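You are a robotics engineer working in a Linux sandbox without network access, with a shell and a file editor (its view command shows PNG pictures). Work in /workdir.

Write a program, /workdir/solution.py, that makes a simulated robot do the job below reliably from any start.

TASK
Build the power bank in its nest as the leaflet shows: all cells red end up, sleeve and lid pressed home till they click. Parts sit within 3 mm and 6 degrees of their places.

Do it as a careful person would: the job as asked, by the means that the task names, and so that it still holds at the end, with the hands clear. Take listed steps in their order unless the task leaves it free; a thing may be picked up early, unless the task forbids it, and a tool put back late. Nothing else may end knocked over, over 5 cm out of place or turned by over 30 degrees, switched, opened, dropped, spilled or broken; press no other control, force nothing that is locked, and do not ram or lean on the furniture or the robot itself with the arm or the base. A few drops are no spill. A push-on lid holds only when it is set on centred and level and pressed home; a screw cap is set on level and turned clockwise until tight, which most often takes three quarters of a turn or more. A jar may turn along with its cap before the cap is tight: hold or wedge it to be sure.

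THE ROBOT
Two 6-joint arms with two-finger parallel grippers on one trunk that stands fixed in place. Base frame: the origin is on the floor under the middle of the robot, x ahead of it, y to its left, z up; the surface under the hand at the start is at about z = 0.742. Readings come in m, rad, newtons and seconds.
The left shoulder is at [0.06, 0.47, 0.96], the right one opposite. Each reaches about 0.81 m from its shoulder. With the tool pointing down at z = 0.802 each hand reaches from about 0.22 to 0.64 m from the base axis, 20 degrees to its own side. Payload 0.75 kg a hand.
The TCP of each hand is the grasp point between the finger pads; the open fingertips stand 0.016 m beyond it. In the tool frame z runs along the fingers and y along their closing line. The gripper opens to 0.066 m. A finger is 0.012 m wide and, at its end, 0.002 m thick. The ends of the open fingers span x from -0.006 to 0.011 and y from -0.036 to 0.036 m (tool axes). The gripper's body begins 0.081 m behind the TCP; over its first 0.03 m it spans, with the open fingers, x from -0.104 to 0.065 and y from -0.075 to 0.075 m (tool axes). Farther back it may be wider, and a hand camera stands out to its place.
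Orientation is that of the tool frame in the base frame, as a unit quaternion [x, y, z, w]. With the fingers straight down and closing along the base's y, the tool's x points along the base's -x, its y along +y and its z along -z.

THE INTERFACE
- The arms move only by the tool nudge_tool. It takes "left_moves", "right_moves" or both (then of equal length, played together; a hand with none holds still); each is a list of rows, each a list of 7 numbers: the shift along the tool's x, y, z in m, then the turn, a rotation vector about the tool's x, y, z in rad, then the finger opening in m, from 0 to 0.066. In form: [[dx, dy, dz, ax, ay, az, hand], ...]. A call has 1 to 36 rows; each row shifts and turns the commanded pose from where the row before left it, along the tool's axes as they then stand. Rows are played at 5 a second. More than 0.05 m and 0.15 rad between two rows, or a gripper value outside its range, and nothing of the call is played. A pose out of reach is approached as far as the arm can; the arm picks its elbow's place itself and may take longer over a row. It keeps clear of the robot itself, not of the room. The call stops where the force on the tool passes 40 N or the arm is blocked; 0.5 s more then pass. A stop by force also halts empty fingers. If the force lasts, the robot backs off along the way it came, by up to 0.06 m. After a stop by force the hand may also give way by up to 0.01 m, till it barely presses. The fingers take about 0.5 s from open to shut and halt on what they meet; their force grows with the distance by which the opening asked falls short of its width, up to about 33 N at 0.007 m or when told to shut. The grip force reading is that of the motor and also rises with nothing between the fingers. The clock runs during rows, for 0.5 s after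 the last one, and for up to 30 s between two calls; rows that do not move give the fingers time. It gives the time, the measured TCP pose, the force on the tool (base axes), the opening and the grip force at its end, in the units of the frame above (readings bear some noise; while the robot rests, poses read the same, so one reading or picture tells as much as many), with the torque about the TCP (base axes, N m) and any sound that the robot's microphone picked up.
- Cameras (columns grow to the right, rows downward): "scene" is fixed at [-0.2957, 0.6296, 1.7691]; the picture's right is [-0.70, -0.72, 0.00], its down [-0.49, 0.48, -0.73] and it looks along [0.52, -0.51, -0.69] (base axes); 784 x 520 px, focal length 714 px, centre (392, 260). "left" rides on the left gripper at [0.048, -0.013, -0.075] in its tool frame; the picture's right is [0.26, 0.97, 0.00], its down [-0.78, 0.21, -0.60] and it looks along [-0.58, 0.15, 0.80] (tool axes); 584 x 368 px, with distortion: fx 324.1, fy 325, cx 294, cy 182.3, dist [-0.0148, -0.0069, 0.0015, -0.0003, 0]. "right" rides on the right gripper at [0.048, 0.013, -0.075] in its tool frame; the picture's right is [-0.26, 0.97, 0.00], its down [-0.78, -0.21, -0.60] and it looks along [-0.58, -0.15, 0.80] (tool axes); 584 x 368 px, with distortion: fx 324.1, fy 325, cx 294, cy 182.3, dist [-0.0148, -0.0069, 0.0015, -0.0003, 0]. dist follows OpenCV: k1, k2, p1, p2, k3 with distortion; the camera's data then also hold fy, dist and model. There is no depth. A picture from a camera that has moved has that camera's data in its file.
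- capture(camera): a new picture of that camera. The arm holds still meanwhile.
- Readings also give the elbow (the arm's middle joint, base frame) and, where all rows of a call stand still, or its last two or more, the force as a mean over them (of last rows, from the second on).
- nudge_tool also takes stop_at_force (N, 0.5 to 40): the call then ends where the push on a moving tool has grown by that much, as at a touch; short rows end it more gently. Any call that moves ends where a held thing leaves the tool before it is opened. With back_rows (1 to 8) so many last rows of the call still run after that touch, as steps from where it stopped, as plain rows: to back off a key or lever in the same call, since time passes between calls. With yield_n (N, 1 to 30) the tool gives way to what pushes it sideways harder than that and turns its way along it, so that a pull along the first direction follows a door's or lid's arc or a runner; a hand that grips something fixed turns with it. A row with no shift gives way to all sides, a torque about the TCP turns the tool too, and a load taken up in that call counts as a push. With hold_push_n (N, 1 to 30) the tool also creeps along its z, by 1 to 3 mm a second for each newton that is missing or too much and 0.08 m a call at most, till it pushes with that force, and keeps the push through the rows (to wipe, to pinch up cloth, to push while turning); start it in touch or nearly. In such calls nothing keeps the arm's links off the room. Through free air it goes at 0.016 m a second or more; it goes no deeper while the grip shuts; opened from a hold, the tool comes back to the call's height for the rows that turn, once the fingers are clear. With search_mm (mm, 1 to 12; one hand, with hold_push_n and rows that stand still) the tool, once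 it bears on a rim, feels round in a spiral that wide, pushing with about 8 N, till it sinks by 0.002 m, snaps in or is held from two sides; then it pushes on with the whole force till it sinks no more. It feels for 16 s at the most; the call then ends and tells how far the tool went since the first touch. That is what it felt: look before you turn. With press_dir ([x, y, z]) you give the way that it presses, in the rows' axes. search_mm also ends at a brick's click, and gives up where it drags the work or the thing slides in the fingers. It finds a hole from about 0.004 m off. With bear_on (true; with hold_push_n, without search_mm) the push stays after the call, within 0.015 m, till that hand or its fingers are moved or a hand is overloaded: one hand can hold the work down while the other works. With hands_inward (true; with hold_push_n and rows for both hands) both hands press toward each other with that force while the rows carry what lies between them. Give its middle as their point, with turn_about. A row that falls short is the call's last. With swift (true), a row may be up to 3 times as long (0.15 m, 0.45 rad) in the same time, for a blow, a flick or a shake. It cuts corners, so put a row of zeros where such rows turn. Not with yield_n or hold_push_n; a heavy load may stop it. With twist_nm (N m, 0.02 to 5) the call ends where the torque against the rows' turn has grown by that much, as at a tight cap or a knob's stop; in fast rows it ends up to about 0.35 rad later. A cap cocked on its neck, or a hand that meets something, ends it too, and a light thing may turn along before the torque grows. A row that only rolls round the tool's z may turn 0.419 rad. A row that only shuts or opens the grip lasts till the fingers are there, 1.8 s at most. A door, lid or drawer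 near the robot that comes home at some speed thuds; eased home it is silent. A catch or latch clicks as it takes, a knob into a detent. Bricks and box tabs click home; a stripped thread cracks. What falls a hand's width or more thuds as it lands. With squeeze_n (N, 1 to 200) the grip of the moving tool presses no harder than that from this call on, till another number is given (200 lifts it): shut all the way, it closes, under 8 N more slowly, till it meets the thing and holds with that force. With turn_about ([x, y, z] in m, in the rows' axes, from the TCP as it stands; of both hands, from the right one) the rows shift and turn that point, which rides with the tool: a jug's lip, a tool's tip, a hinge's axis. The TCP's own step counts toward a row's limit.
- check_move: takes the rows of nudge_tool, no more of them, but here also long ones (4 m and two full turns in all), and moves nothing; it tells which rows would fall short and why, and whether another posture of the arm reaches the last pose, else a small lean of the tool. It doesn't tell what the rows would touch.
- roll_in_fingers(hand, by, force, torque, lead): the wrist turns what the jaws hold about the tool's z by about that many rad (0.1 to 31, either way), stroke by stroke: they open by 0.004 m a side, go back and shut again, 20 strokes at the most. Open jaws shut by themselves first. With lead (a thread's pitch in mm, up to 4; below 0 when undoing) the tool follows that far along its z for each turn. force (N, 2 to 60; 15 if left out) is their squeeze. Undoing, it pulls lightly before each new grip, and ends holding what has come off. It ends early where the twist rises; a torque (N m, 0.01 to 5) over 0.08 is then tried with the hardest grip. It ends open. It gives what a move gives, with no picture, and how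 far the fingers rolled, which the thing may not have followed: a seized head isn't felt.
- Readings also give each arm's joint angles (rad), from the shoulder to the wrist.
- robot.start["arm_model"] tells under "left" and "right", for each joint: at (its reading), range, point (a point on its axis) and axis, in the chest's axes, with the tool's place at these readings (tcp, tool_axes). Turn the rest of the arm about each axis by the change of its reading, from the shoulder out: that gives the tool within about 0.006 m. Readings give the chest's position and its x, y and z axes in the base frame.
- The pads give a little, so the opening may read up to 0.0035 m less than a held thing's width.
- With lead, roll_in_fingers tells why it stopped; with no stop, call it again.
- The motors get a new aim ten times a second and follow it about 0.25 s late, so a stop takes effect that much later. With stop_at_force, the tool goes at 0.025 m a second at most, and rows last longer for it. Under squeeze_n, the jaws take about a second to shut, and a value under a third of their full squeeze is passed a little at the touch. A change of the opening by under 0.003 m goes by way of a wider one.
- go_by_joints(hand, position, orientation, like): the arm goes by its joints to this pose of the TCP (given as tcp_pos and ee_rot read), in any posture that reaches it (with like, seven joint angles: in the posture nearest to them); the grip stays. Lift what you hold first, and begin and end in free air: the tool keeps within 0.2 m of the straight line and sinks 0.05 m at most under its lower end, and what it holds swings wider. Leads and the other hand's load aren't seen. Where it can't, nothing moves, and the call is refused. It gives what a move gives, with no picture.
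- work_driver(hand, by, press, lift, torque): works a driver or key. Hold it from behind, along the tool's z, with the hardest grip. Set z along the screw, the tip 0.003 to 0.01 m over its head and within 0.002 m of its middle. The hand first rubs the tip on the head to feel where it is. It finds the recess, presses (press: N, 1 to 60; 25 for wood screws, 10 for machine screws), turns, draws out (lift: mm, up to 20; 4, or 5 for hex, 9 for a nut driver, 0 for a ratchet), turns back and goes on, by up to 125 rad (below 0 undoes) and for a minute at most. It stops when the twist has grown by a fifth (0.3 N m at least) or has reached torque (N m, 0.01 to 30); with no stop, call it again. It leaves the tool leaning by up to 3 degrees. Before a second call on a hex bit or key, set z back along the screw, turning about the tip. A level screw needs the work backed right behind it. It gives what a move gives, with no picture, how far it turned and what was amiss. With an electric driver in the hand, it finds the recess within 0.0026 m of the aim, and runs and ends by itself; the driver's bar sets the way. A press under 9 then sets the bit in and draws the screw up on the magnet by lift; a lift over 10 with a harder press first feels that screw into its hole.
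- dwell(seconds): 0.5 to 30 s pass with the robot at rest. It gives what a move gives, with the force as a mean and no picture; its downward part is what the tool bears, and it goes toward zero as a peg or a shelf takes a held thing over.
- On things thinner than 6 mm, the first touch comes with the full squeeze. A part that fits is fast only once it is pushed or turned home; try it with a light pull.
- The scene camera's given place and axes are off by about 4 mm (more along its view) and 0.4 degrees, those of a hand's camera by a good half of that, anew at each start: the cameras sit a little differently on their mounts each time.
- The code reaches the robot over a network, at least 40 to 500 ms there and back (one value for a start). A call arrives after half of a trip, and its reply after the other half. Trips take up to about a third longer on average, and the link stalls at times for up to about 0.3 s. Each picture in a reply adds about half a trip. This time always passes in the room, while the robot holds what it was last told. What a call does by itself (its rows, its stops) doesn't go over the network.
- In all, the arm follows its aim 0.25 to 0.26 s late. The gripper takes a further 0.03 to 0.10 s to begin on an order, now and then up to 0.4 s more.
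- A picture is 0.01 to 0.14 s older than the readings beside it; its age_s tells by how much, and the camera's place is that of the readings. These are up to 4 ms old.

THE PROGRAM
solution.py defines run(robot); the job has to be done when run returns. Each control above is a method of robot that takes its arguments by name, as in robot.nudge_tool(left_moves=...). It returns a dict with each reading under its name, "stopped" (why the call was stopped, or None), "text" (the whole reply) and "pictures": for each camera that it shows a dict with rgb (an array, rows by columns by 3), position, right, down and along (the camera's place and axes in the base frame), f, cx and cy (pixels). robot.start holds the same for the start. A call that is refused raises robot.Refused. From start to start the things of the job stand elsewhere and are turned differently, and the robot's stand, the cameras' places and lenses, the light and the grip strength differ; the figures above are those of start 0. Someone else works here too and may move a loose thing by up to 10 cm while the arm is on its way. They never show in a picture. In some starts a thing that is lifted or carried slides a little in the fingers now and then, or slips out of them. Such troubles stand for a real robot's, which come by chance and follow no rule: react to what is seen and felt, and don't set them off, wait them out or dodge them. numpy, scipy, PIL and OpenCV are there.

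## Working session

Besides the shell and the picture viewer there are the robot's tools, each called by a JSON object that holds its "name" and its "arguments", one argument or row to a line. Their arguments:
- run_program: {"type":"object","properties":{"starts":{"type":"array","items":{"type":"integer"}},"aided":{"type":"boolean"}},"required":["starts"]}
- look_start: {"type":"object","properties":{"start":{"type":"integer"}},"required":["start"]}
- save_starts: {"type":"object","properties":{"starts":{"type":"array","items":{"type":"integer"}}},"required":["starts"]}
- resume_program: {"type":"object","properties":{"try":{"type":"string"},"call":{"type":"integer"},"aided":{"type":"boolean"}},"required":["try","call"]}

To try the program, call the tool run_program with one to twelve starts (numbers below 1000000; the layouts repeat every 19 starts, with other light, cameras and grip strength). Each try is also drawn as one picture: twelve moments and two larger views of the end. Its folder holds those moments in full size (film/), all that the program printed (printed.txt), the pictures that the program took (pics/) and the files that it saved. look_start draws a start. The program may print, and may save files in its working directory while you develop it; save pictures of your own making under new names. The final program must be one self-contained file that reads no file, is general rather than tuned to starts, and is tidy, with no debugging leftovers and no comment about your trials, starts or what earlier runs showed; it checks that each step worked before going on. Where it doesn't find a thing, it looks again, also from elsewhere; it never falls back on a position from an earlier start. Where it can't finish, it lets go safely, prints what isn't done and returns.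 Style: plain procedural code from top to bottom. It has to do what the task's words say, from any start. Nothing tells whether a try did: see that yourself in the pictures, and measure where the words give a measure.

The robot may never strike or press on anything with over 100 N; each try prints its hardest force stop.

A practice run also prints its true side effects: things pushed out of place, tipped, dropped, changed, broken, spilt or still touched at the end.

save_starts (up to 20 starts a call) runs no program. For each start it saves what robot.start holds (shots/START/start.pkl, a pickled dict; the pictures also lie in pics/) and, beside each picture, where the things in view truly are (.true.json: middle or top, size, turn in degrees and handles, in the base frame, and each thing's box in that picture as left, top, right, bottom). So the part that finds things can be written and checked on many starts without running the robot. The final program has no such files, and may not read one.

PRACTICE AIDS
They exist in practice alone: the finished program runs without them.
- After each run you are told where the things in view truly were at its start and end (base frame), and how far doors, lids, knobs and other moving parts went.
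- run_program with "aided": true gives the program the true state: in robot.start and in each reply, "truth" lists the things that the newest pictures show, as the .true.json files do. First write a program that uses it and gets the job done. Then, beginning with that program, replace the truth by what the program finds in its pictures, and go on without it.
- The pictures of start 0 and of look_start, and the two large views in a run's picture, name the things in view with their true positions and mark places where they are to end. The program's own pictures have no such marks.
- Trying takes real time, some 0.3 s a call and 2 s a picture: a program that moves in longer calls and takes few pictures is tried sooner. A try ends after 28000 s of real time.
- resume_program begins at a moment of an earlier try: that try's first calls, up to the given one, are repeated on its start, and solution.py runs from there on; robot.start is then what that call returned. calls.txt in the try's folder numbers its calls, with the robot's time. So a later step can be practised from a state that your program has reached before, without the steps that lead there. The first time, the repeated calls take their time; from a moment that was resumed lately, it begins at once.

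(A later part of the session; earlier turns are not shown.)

View /workdir/v/a.png

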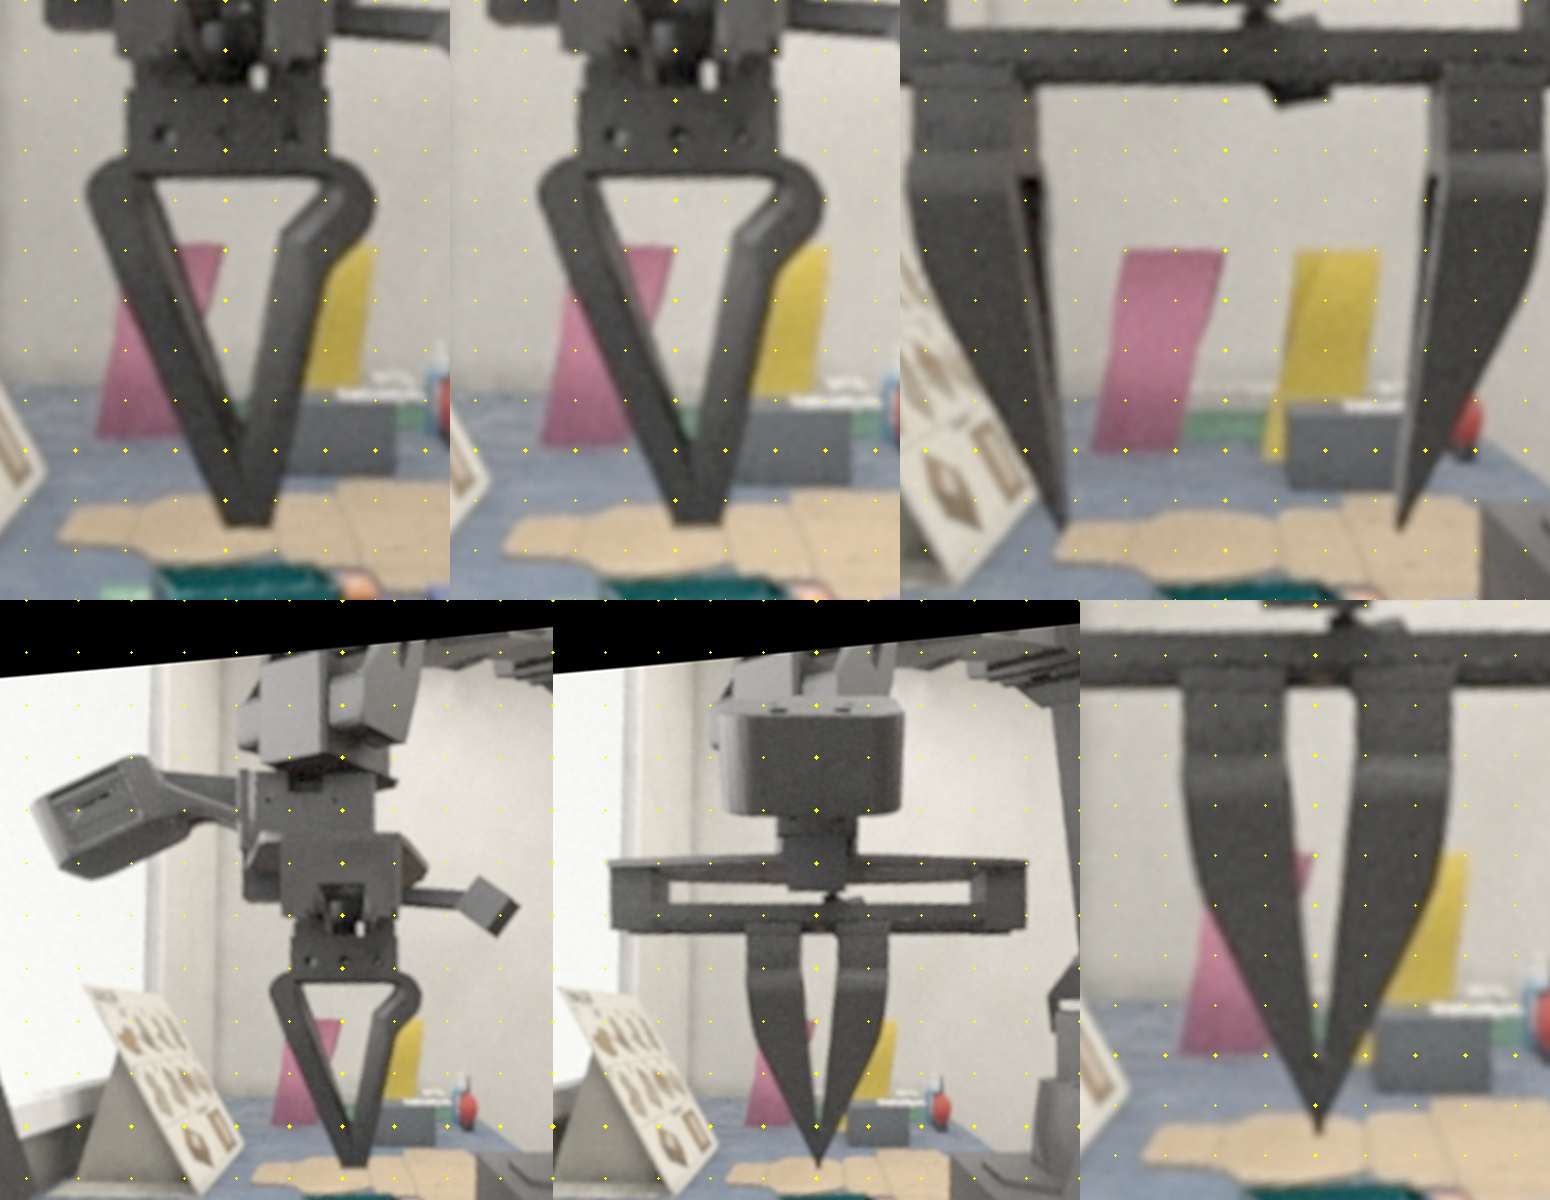

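```bash
cd /workdir; ls; ls src dev runs; cat src/a_geom.py src/b_shape.py src/c_arm.py
```

```text
dev
pics
runs
shots
solution.py
src
start0
v
dev:
an5.py
an6.py
base.py
cal0_left.pkl
cal0_right.pkl
e1.py
e2.py
e3.py
e4.py
fit_blue.pkl
fit_cage.pkl
fit_cap.pkl
fit_cell.pkl
fit_green.pkl
fit_lid.pkl
fit_nest.pkl
fit_red.pkl
fit_sleeve.pkl
fitmodels.py
grip.py
kin.py
log4.pkl
log5.pkl
mont.py
nests.pkl
nests.py
trk.py

runs:
002_start6
003_start0
004_start0
005_start0
006_start0
006_start19
006_start38

src:
a_geom.py
b_shape.py
c_arm.py
import itertools

import cv2
import numpy as np
from scipy.spatial import ConvexHull
from scipy.spatial.transform import Rotation

# ----------------------------------------------------------------------------
# Geometry. Poses are 4 x 4 matrices in the base frame, lengths are in metres.
# ----------------------------------------------------------------------------

MM = 0.001
DEG = np.pi / 180
UP = np.array([0.0, 0.0, 1.0])


def unit(v):
    v = np.asarray(v, float)
    return v / np.maximum(np.linalg.norm(v, axis=-1, keepdims=True), 1e-12)


def turn(rotvec):
    return cv2.Rodrigues(np.asarray(rotvec, float))[0]


def rotvec_of(R):
    return Rotation.from_matrix(R).as_rotvec()


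def pose(position=(0, 0, 0), R=np.eye(3)):
    T = np.eye(4)
    T[:3, :3], T[:3, 3] = R, position
    return T


def level(position, yaw=0.0):
    return pose(position, turn(UP * yaw))


def inv(T):
    return pose(-T[:3, :3].T @ T[:3, 3], T[:3, :3].T)


def apply(T, points):
    return np.asarray(points) @ T[:3, :3].T + T[:3, 3]


def moved(T, step):
    """T shifted by step[:3] and turned about its own origin by step[3:], in base axes."""
    step = np.r_[step, 0, 0, 0][:6]
    return pose(T[:3, 3] + step[:3], turn(step[3:]) @ T[:3, :3])


def step_between(A, B):
    return np.r_[B[:3, 3] - A[:3, 3], rotvec_of(B[:3, :3] @ A[:3, :3].T)]


def yaw_of(T):
    return np.arctan2(T[1, 0], T[0, 0])


def tilt_of(T):
    return np.arccos(np.clip(T[2, 2], -1, 1))


def wrap(angle):
    return (angle + np.pi) % (2 * np.pi) - np.pi


def size(v):
    return float(np.linalg.norm(v))
# ----------------------------------------------------------------------------
# Shapes. A shape is a list of pieces, given in millimetres: edges that show in
# a picture, and convex solids that hide what lies behind them. The origin is
# the middle of the underside, and x runs along the long side.
# ----------------------------------------------------------------------------

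BRIGHTER, DARKER, EITHER = 1, -1, 0
CORNERS = ((1, 1), (-1, 1), (-1, -1), (1, -1))


def rim(x, y, length, width, radius, z, inside=EITHER, weight=1.0):
    """The level outline of a rounded rectangle; `inside` tells how it looks against the outside."""
    hx, hy = length / 2 - radius, width / 2 - radius
    points, normals = [], []
    for k, (sx, sy) in enumerate(CORNERS):
        corner = np.array([x + sx * hx, y + sy * hy])
        if radius > 1.4:
            n = int(radius * 0.6 + 1.5)
            for a in (k + (np.arange(n) + 0.5) / n) * np.pi / 2:
                normals.append(np.array([np.cos(a), np.sin(a)]))
                points.append(corner + radius * normals[-1])
        side = np.array([x, y]) + np.array(CORNERS[(k + 1) % 4]) * (hx, hy) - corner
        normal = np.array([-np.sin(k * np.pi / 2), np.cos(k * np.pi / 2)])
        n = int(size(side) / 2.3 + 0.3)
        for s in (np.arange(n) + 0.8) / (n + 0.6):
            normals.append(normal)
            points.append(corner + radius * normal + s * side)
    P, N = np.array(points), np.array(normals)
    one = np.ones(len(P))
    return [("edges", np.c_[P * MM, z * MM * one, -N[:, 1], N[:, 0], 0 * one, -N, 0 * one,
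                            inside * one, weight * one])]


def ring(x, y, diameter, z, inside=EITHER, weight=1.0):
    return rim(x, y, diameter, diameter, diameter / 2, z, inside, weight)


def solid(x, y, length, width, radius, z0, z1):
    """An upright prism over a rounded rectangle."""
    n = 4 if radius <= 0 else 16 if 2 * radius >= width else 8
    a = np.arange(n) * 2 * np.pi / n
    N = np.c_[np.cos(a), np.sin(a)]
    reach = N @ (x, y) + np.abs(N) @ (length / 2 - radius, width / 2 - radius) + radius
    planes = np.r_[np.c_[N, 0 * a, reach], [[0, 0, 1, z1], [0, 0, -1, -z0]]]
    return [("solid", planes * (1, 1, 1, MM))]


def walls(length, width, thickness, z0, z1, radius=0.0):
    """Four walls, by their outer size."""
    pieces = []
    for s in (1, -1):
        pieces += solid(s * (length - thickness) / 2, 0, thickness, width - radius, 0, z0, z1)
        pieces += solid(0, s * (width - thickness) / 2, length - radius, thickness, 0, z0, z1)
    return pieces


def flanks(x, y, length, width, radius, z0, z1, inside=EITHER, weight=1.0):
    """The two upright outlines of a prism, which depend on where it is seen from."""
    return [("flanks", np.r_[np.array([x, y, length, width, radius, z0, z1]) * MM, inside, weight])]


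def shape(pieces):
    """Gathers pieces into arrays. An edge row is: point, tangent, inward, inside, weight."""
    of = {kind: [data for k, data in pieces if k == kind] for kind in ("edges", "solid", "flanks")}
    return {"edges": np.vstack(of["edges"] or [np.zeros((0, 11))]), "flanks": of["flanks"],
            "planes": np.vstack(of["solid"]),
            "first": np.cumsum([0] + [len(p) for p in of["solid"][:-1]])}


def edges_seen_from(form, eye):
    """A shape's edge rows together with its flanks as they stand for an eye in the shape's frame."""
    rows = [form["edges"]]
    for x, y, length, width, radius, z0, z1, inside, weight in form["flanks"]:
        centres = (x, y) + np.array(CORNERS) * (length / 2 - radius, width / 2 - radius) - eye[:2]
        away = np.linalg.norm(centres, axis=1)
        ahead = np.arctan2(y - eye[1], x - eye[0])
        n = int((z1 - z0) / (2.3 * MM) + 0.3)
        if size((x, y) - eye[:2]) < 0.55 * np.hypot(length, width) or n == 0:
            continue
        for side in (1, -1):
            bearing = wrap(np.arctan2(centres[:, 1], centres[:, 0]) - ahead)
            bearing += side * np.arcsin(np.minimum(radius / away, 1))
            k = np.argmax(side * bearing)
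            normal = side * np.array([-np.sin(ahead + bearing[k]), np.cos(ahead + bearing[k])])
            row = np.r_[eye[:2] + centres[k] + radius * normal, 0, UP, -normal, 0, inside, weight]
            rows.append(np.tile(row, (n, 1)))
            rows[-1][:, 2] = z0 + (z1 - z0) * (np.arange(n) + 0.8) / (n + 0.6)
    return np.vstack(rows)


def hidden(form, T, eye, points, grow=-0.08 * MM):
    """Which points the shape at T hides from the eye."""
    planes, first = form["planes"], form["first"]
    normals = planes[:, :3] @ T[:3, :3].T
    room = planes[:, 3] + grow - normals @ (eye - T[:3, 3])
    speed = (points - eye) @ normals.T
    at = room / np.where(np.abs(speed) < 1e-12, 1e-12, speed)
    enters = np.maximum.reduceat(np.where(speed < 0, at, 0), first, axis=1)
    leaves = np.minimum.reduceat(np.where(speed >= 0, at, 1), first, axis=1)
    return (np.maximum(enters, 0) < np.minimum(leaves, 1)).any(axis=1)


def depth_in(form, T, points):
    """How deep each point lies in the shape at T; outside, about minus its distance."""
    outside = apply(inv(T), points) @ form["planes"][:, :3].T - form["planes"][:, 3]
    return -np.maximum.reduceat(outside, form["first"], axis=1).min(axis=1)
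# ----------------------------------------------------------------------------
# Kinematics. Joints: waist, shoulder, elbow, forearm roll, wrist bend, wrist roll.
# ----------------------------------------------------------------------------

HANDS = ("left", "right")
SHOULDER = {"left": np.array([0.06, 0.47, 0.96]), "right": np.array([0.06, -0.47, 0.96])}
UPPER_ARM, FOREARM, WRIST_TO_TCP, ELBOW_CRANK = 0.30594, 0.3, 0.1997, 0.1974
LOWEST = np.array([-3.054, -1.815, 0.1974, -3.054, -1.832, -3.054])
HIGHEST = np.array([3.054, 1.2217, 3.106, 3.054, 2.199, 3.054])


def about_y(a):
    return np.array([[np.cos(a), 0, np.sin(a)], [0, 1, 0], [-np.sin(a), 0, np.cos(a)]])


def about_z(a):
    return np.array([[np.cos(a), -np.sin(a), 0], [np.sin(a), np.cos(a), 0], [0, 0, 1]])


def chain(hand, q):
    """The tool's pose, and each joint's axis with a point on it."""
    waist = about_z(q[0])
    elbow = SHOULDER[hand] + waist @ about_y(q[1] + ELBOW_CRANK) @ UP * UPPER_ARM
    forearm = waist @ about_y(q[1] + q[2])
    wrist = elbow + forearm[:, 2] * FOREARM
    bent = forearm @ about_z(q[3]) @ about_y(q[4])
    tool = pose(wrist + bent[:, 2] * WRIST_TO_TCP, bent @ about_z(q[5]))
    axes = np.array([UP, waist[:, 1], waist[:, 1], forearm[:, 2], bent[:, 1], bent[:, 2]])
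    return tool, axes, np.array([SHOULDER[hand], SHOULDER[hand], elbow, wrist, wrist, wrist])


def tool_at(hand, q):
    return chain(hand, q)[0]


def joints_for(hand, T):
    """The joint angles for a tool pose, elbow up; None if it is too far away."""
    x, y, z = T[:3, 3] - T[:3, 2] * WRIST_TO_TCP - SHOULDER[hand]
    bend = (x * x + y * y + z * z - UPPER_ARM ** 2 - FOREARM ** 2) / (2 * UPPER_ARM * FOREARM)
    if abs(bend) > 1:
        return None
    bend = np.arccos(bend)
    lean = np.arctan2(np.hypot(x, y), z) - np.arctan2(FOREARM * np.sin(bend), UPPER_ARM + FOREARM * np.cos(bend))
    waist = np.arctan2(y, x)
    R = (about_z(waist) @ about_y(lean + bend)).T @ T[:3, :3]
    return np.array([waist, lean - ELBOW_CRANK, bend + ELBOW_CRANK, np.arctan2(R[1, 2], R[0, 2]),
                     np.arccos(np.clip(R[2, 2], -1, 1)), np.arctan2(R[2, 1], -R[2, 0])])
```

```bash
cd /workdir; cat dev/base.py dev/trk.py dev/mont.py
```

```text
import numpy as np, time, pickle, cv2
from scipy.spatial.transform import Rotation as Rot
np.set_printoptions(precision=4,suppress=True,linewidth=200)
def unit(v):
    v=np.asarray(v,float); return v/np.linalg.norm(v)
def pose_of(r,h):
    T=np.eye(4); T[:3,:3]=Rot.from_quat(r[h+'_ee_rot']).as_matrix(); T[:3,3]=r[h+'_tcp_pos']; return T
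def cam_of(p):
    T=np.eye(4); T[:3,:3]=Rot.from_matrix(np.array([p['right'],p['down'],p['along']]).T).as_matrix(); T[:3,3]=p['position']; return T
def tool_pose(p,az,tilt,roll=0):
    # az: heading in which the fingers lean, tilt from vertical
    R=Rot.from_euler('z',az,degrees=True)*Rot.from_euler('y',180-tilt,degrees=True)*Rot.from_euler('z',roll,degrees=True)
    T=np.eye(4); T[:3,:3]=R.as_matrix(); T[:3,3]=p; return T
def rows_between(A,B,op,step=0.04,ang=0.13):
    rv=Rot.from_matrix(A[:3,:3].T@B[:3,:3]).as_rotvec()
    d=B[:3,3]-A[:3,3]
    n=max(1,int(np.ceil(max(np.linalg.norm(d)/step,np.linalg.norm(rv)/ang))))
    rows=[];R=A[:3,:3]
    for i in range(n):
        rows.append([*(R.T@d/n),*(rv/n),op]); R=R@Rot.from_rotvec(rv/n).as_matrix()
    return [[float(x) for x in r] for r in rows]
def err(A,B):
    return (B[:3,3]-A[:3,3])*1000, np.degrees(Rot.from_matrix(B[:3,:3]@A[:3,:3].T).as_rotvec())
class Arm:
    def __init__(s,robot,h):
        s.robot=robot;s.h=h;s.cmd=pose_of(robot.start,h);s.op=0.066;s.r=robot.start
    def go(s,T,**kw):
        rows=rows_between(s.cmd,T,s.op,kw.pop('step',0.04))
        for i in range(0,len(rows),36):
            s.r=s.robot.nudge_tool(**{s.h+'_moves':rows[i:i+36]},**kw)
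        s.cmd=T.copy()
        print('go',s.h,T[:3,3],'err',*err(T,pose_of(s.r,s.h)),s.r['stopped'],'F',s.r[s.h+'_wrist_force'],'t',s.r['t'],list(s.r.get('pictures',{}).keys()))
        return s.r
def mount(robot,h):
    return np.linalg.inv(pose_of(robot.start,h))@cam_of(robot.start['pictures'][h])
SH={'left':np.array([0.06,0.47,0.96]),'right':np.array([0.06,-0.47,0.96])}
def reach(h,T):
    return np.linalg.norm(T[:3,3]-0.1996*T[:3,2]-SH[h])
def view_pose(M,target,dist,az,tilt,roll=0,uv=(0,-0.2)):
    T=tool_pose([0,0,0],az,tilt,roll)
    p=(M@np.r_[unit([uv[0],uv[1],1])*dist,1])[:3]
    T[:3,3]=np.array(target)-T[:3,:3]@p
    return T
exec(open('/workdir/src/a_geom.py').read()); exec(open('/workdir/src/b_shape.py').read())
import pickle
np.set_printoptions(precision=3,suppress=True,linewidth=200)
def make_view(p):
    R=Rotation.from_matrix(np.array([p['right'],p['down'],p['along']]).T).as_matrix()
    return dict(rgb=p['rgb'],image=cv2.GaussianBlur(p['rgb'].astype('f4'),(0,0),0.6),pose=pose(p['position'],R),
      focal=np.array([p['f'],p.get('fy',p['f'])]),centre=np.array([p['cx'],p['cy']])-0.5,dist=np.array(p.get('dist',np.zeros(5)),float))
def project(view,C,P):
    q=(P-C[:3,3])@C[:3,:3]
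    z=np.maximum(q[...,2],1e-3);x=np.clip(q[...,0]/z,-2,2);y=np.clip(q[...,1]/z,-2,2)
    k1,k2,p1,p2,k3=view['dist'];r=x*x+y*y;g=1+r*(k1+r*(k2+r*k3))
    return np.stack([x*g+2*p1*x*y+p2*(r+2*x*x),y*g+p1*(r+2*y*y)+2*p2*x*y],-1)*view['focal']+view['centre']
def sample(img,uv):
    return cv2.remap(img,uv[...,0].astype('f4').reshape(len(uv),-1),uv[...,1].astype('f4').reshape(len(uv),-1),cv2.INTER_LINEAR,borderMode=cv2.BORDER_REPLICATE).reshape(uv.shape[:-1]+(-1,))
def visible(view,C,form,T,others=()):
    E=edges_seen_from(form,apply(inv(T),C[:3,3]))
    P=apply(T,E[:,:3]);u=project(view,C,P)
    t=project(view,C,P+1e-4*E[:,3:6]@T[:3,:3].T)-u
    n=unit(np.c_[-t[:,1],t[:,0]])
    n*=np.where(((project(view,C,P+1e-4*E[:,6:9]@T[:3,:3].T)-u)*n).sum(1)<0,-1,1)[:,None]
    h,w=view['image'].shape[:2]
    ok=(u>4).all(1)&(u[:,0]<w-5)&(u[:,1]<h-5)&~hidden(form,T,C[:3,3],P)
    for f,TT in others: ok&=~hidden(f,TT,C[:3,3],P)
    return E,P,u,n,ok
def measure(view,u,n,sign,R):
    s=np.arange(-R-1.5,R+1.6,0.5)
    t=np.c_[n[:,1],-n[:,0]]
    pr=sum(sample(view['image'],u[:,None]+s[None,:,None]*n[:,None]+k*t[:,None]) for k in (-1.2,0,1.2))/3
    d=(pr[:,2:]-pr[:,:-2]);s=s[1:-1]
    g=np.linalg.norm(d,axis=2)/3**.5
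    lum=d.mean(2)
    bad=(sign[:,None]*lum< -0.3*g)
    pk=(g[:,1:-1]>=g[:,:-2])&(g[:,1:-1]>g[:,2:])&~bad[:,1:-1]
    st=g[:,1:-1]
    sc=np.where(pk,st/(st+8)*np.exp(-0.5*(s[1:-1]/(0.6*R))**2),0)
    k=sc.argmax(1);i=np.arange(len(u))
    a,b,c=g[i,k],g[i,k+1],g[i,k+2]
    off=s[k+1]+0.25*(a-c)/np.minimum(a-2*b+c,-1e-6)
    w=np.where((sc[i,k]>0)&(b>2.0),(b/(b+6))**2,0)
    return np.clip(off,-R-1,R+1),w
def fit1(view,form,T,Rs=(8,6,4,3,2.5,2,2),others=(),prior=(0.02,0.2)):
    C=view['pose'];T0=T
    for R in Rs:
        E,P,u,n,ok=visible(view,C,form,T,others)
        P,u,n,E=P[ok],u[ok],n[ok],E[ok]
        off,w=measure(view,u,n,E[:,9],R);w=w*E[:,10]
        J=np.stack([((project(view,C,apply(moved(T,e*1e-5),E[:,:3]))-u)*n).sum(1)/1e-5 for e in np.eye(6)],1)
        x=np.zeros(6);L=np.diag(np.repeat(1/np.array(prior)**2,3))
        for sg in (R,R/2,R/4):
            ww=w/(1+((off-J@x)/sg)**2)**2
            x=np.linalg.solve(J.T@(J*ww[:,None])+L,J.T@(ww*off)+L@step_between(T,T0))
        T=moved(T,x)
    r=off-J@x
    return T,((w>0.1*E[:,10])&(abs(r)<0.8)).mean()
def coarse(view,form,T,rad=40,others=()):
    best=(0,T);C=view['pose']
    gx=cv2.Sobel(cv2.GaussianBlur(view['image'],(0,0),1.2),cv2.CV_32F,1,0)/8;gy=cv2.Sobel(cv2.GaussianBlur(view['image'],(0,0),1.2),cv2.CV_32F,0,1)/8
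    G=np.dstack([gx,gy]).astype('f4')
    ray=unit(T[:3,3]-C[:3,3]);dist=size(T[:3,3]-C[:3,3])
    sh=np.array([(a,b) for a in range(-rad,rad+1,2) for b in range(-rad,rad+1,2)])
    out=[]
    for dz in (-.06,-.03,0,.03,.06):
      for da in (-4,-2,0,2,4):
        TT=moved(T,np.r_[ray*dz*dist,0,0,da*DEG])
        E,P,u,n,ok=visible(view,C,form,TT,others);u,n,E=u[ok][::2],n[ok][::2],E[ok][::2]
        q=np.round(u[None]+sh[:,None]).astype(int);q[...,0]=q[...,0].clip(0,583);q[...,1]=q[...,1].clip(0,367)
        g=G[q[...,1],q[...,0]]
        a=np.linalg.norm(g[...,:3]*n[:,:1]+g[...,3:]*n[:,1:],axis=-1);b=np.linalg.norm(g[...,:3]*n[:,1:]-g[...,3:]*n[:,:1],axis=-1)
        s=((a-b)/(a+b+6)).mean(1);k=s.argmax()
        z=(TT[:3,3]-C[:3,3])@C[:3,2]
        out.append((s[k],moved(TT,C[:3,:2]@(sh[k]/view['focal']*z))))
    out.sort(key=lambda x:-x[0])
    res=[fit1(view,form,o[1],(4,4,3,3,2.5,2,2),others) for o in out[:4]]
    return max(res,key=lambda x:x[1])
def overlay(view,items,C=None,S=3,others=(),box=None,pad=12):
    C=view['pose'] if C is None else C
    im=cv2.resize(view['rgb'][:,:,::-1],None,fx=S,fy=S,interpolation=cv2.INTER_CUBIC);U=[]
    for form,T in items:
        E,P,u,n,ok=visible(view,C,form,T,[o for o in list(items)+list(others) if o[1] is not T])
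        for p in u[ok]: cv2.circle(im,tuple(np.round(((p+.5)*S-.5)*8).astype(int)),8,(255,0,255),-1,cv2.LINE_AA,3)
        U.append(u[ok])
    U=np.vstack(U)
    if box is None:
        c=(U.min(0)+U.max(0))/2;r=np.ptp(U,axis=0).max()/2+pad
    else: c,r=np.array(box[:2]),box[2]
    A=np.array([[-1,0,(c[0]+r)*S],[0,-1,(c[1]+r)*S]])*(520/(2*r*S))
    return cv2.warpAffine(im,A,(520,520),flags=cv2.INTER_AREA)
def bundle(build,par,free,views,Ts,iters=6,R=2.0):
    par=dict(par)
    for it in range(iters):
        form=build(par);forms=[build({**par,k:par[k]+1e-3}) for k in free]
        N=len(free)+6*len(views);H=np.eye(N)*1e-2;b=np.zeros(N);rs=[]
        for i,(v,T) in enumerate(zip(views,Ts)):
            C=v['pose'];E,P,u,n,ok=visible(v,C,form,T,v.get('others',()))
            off,w=measure(v,u[ok],n[ok],E[ok,9],R);w=w*E[ok,10]/(1+(off/(R/3))**2)**2
            J=np.zeros((ok.sum(),N))
            for j,f in enumerate(forms):
                E2=edges_seen_from(f,apply(inv(T),C[:3,3]))
                if len(E2)==len(E): J[:,j]=((project(v,C,apply(T,E2[ok,:3]))-u[ok])*n[ok]).sum(1)/1e-3
            for j,e in enumerate(np.eye(6)): J[:,len(free)+6*i+j]=((project(v,C,apply(moved(T,e*1e-5),E[ok,:3]))-u[ok])*n[ok]).sum(1)/1e-5
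            H+=J.T@(J*w[:,None]);b+=J.T@(w*off);rs.append(np.sqrt((w*off**2).sum()/w.sum()))
        x=np.linalg.solve(H,b)
        for j,k in enumerate(free): par[k]+=x[j]
        Ts=[moved(T,x[len(free)+6*i:][:6]) for i,T in enumerate(Ts)]
    sd=np.sqrt(np.diag(np.linalg.inv(H)))*0.3
    print(', '.join(f'{k}={par[k]:.2f}({sd[j]:.2f})' for j,k in enumerate(free)),'rms',np.round(rs,2))
    return par,Ts
import sys,cv2,numpy as np
def mont(files,out,cols=2,scale=1.0,rot=False):
    ims=[cv2.imread(f) if isinstance(f,str) else f for f in files]
    if rot: ims=[cv2.rotate(i,cv2.ROTATE_180) for i in ims]
    h,w=ims[0].shape[:2]
    ims=[cv2.resize(i,(int(w*scale),int(h*scale)),interpolation=cv2.INTER_CUBIC if scale>=1 else cv2.INTER_AREA) for i in ims]
    for i,f in zip(ims,files):
        if isinstance(f,str): cv2.putText(i,f.split('/')[-1][:-4],(3,14),0,0.5,(0,255,255),1)
    while len(ims)%cols: ims.append(ims[0]*0)
    cv2.imwrite(out,np.vstack([np.hstack(ims[i:i+cols]) for i in range(0,len(ims),cols)]))
if __name__=='__main__':
    mont(sys.argv[5:],sys.argv[1],int(sys.argv[2]),float(sys.argv[3]),sys.argv[4]=='1')
```

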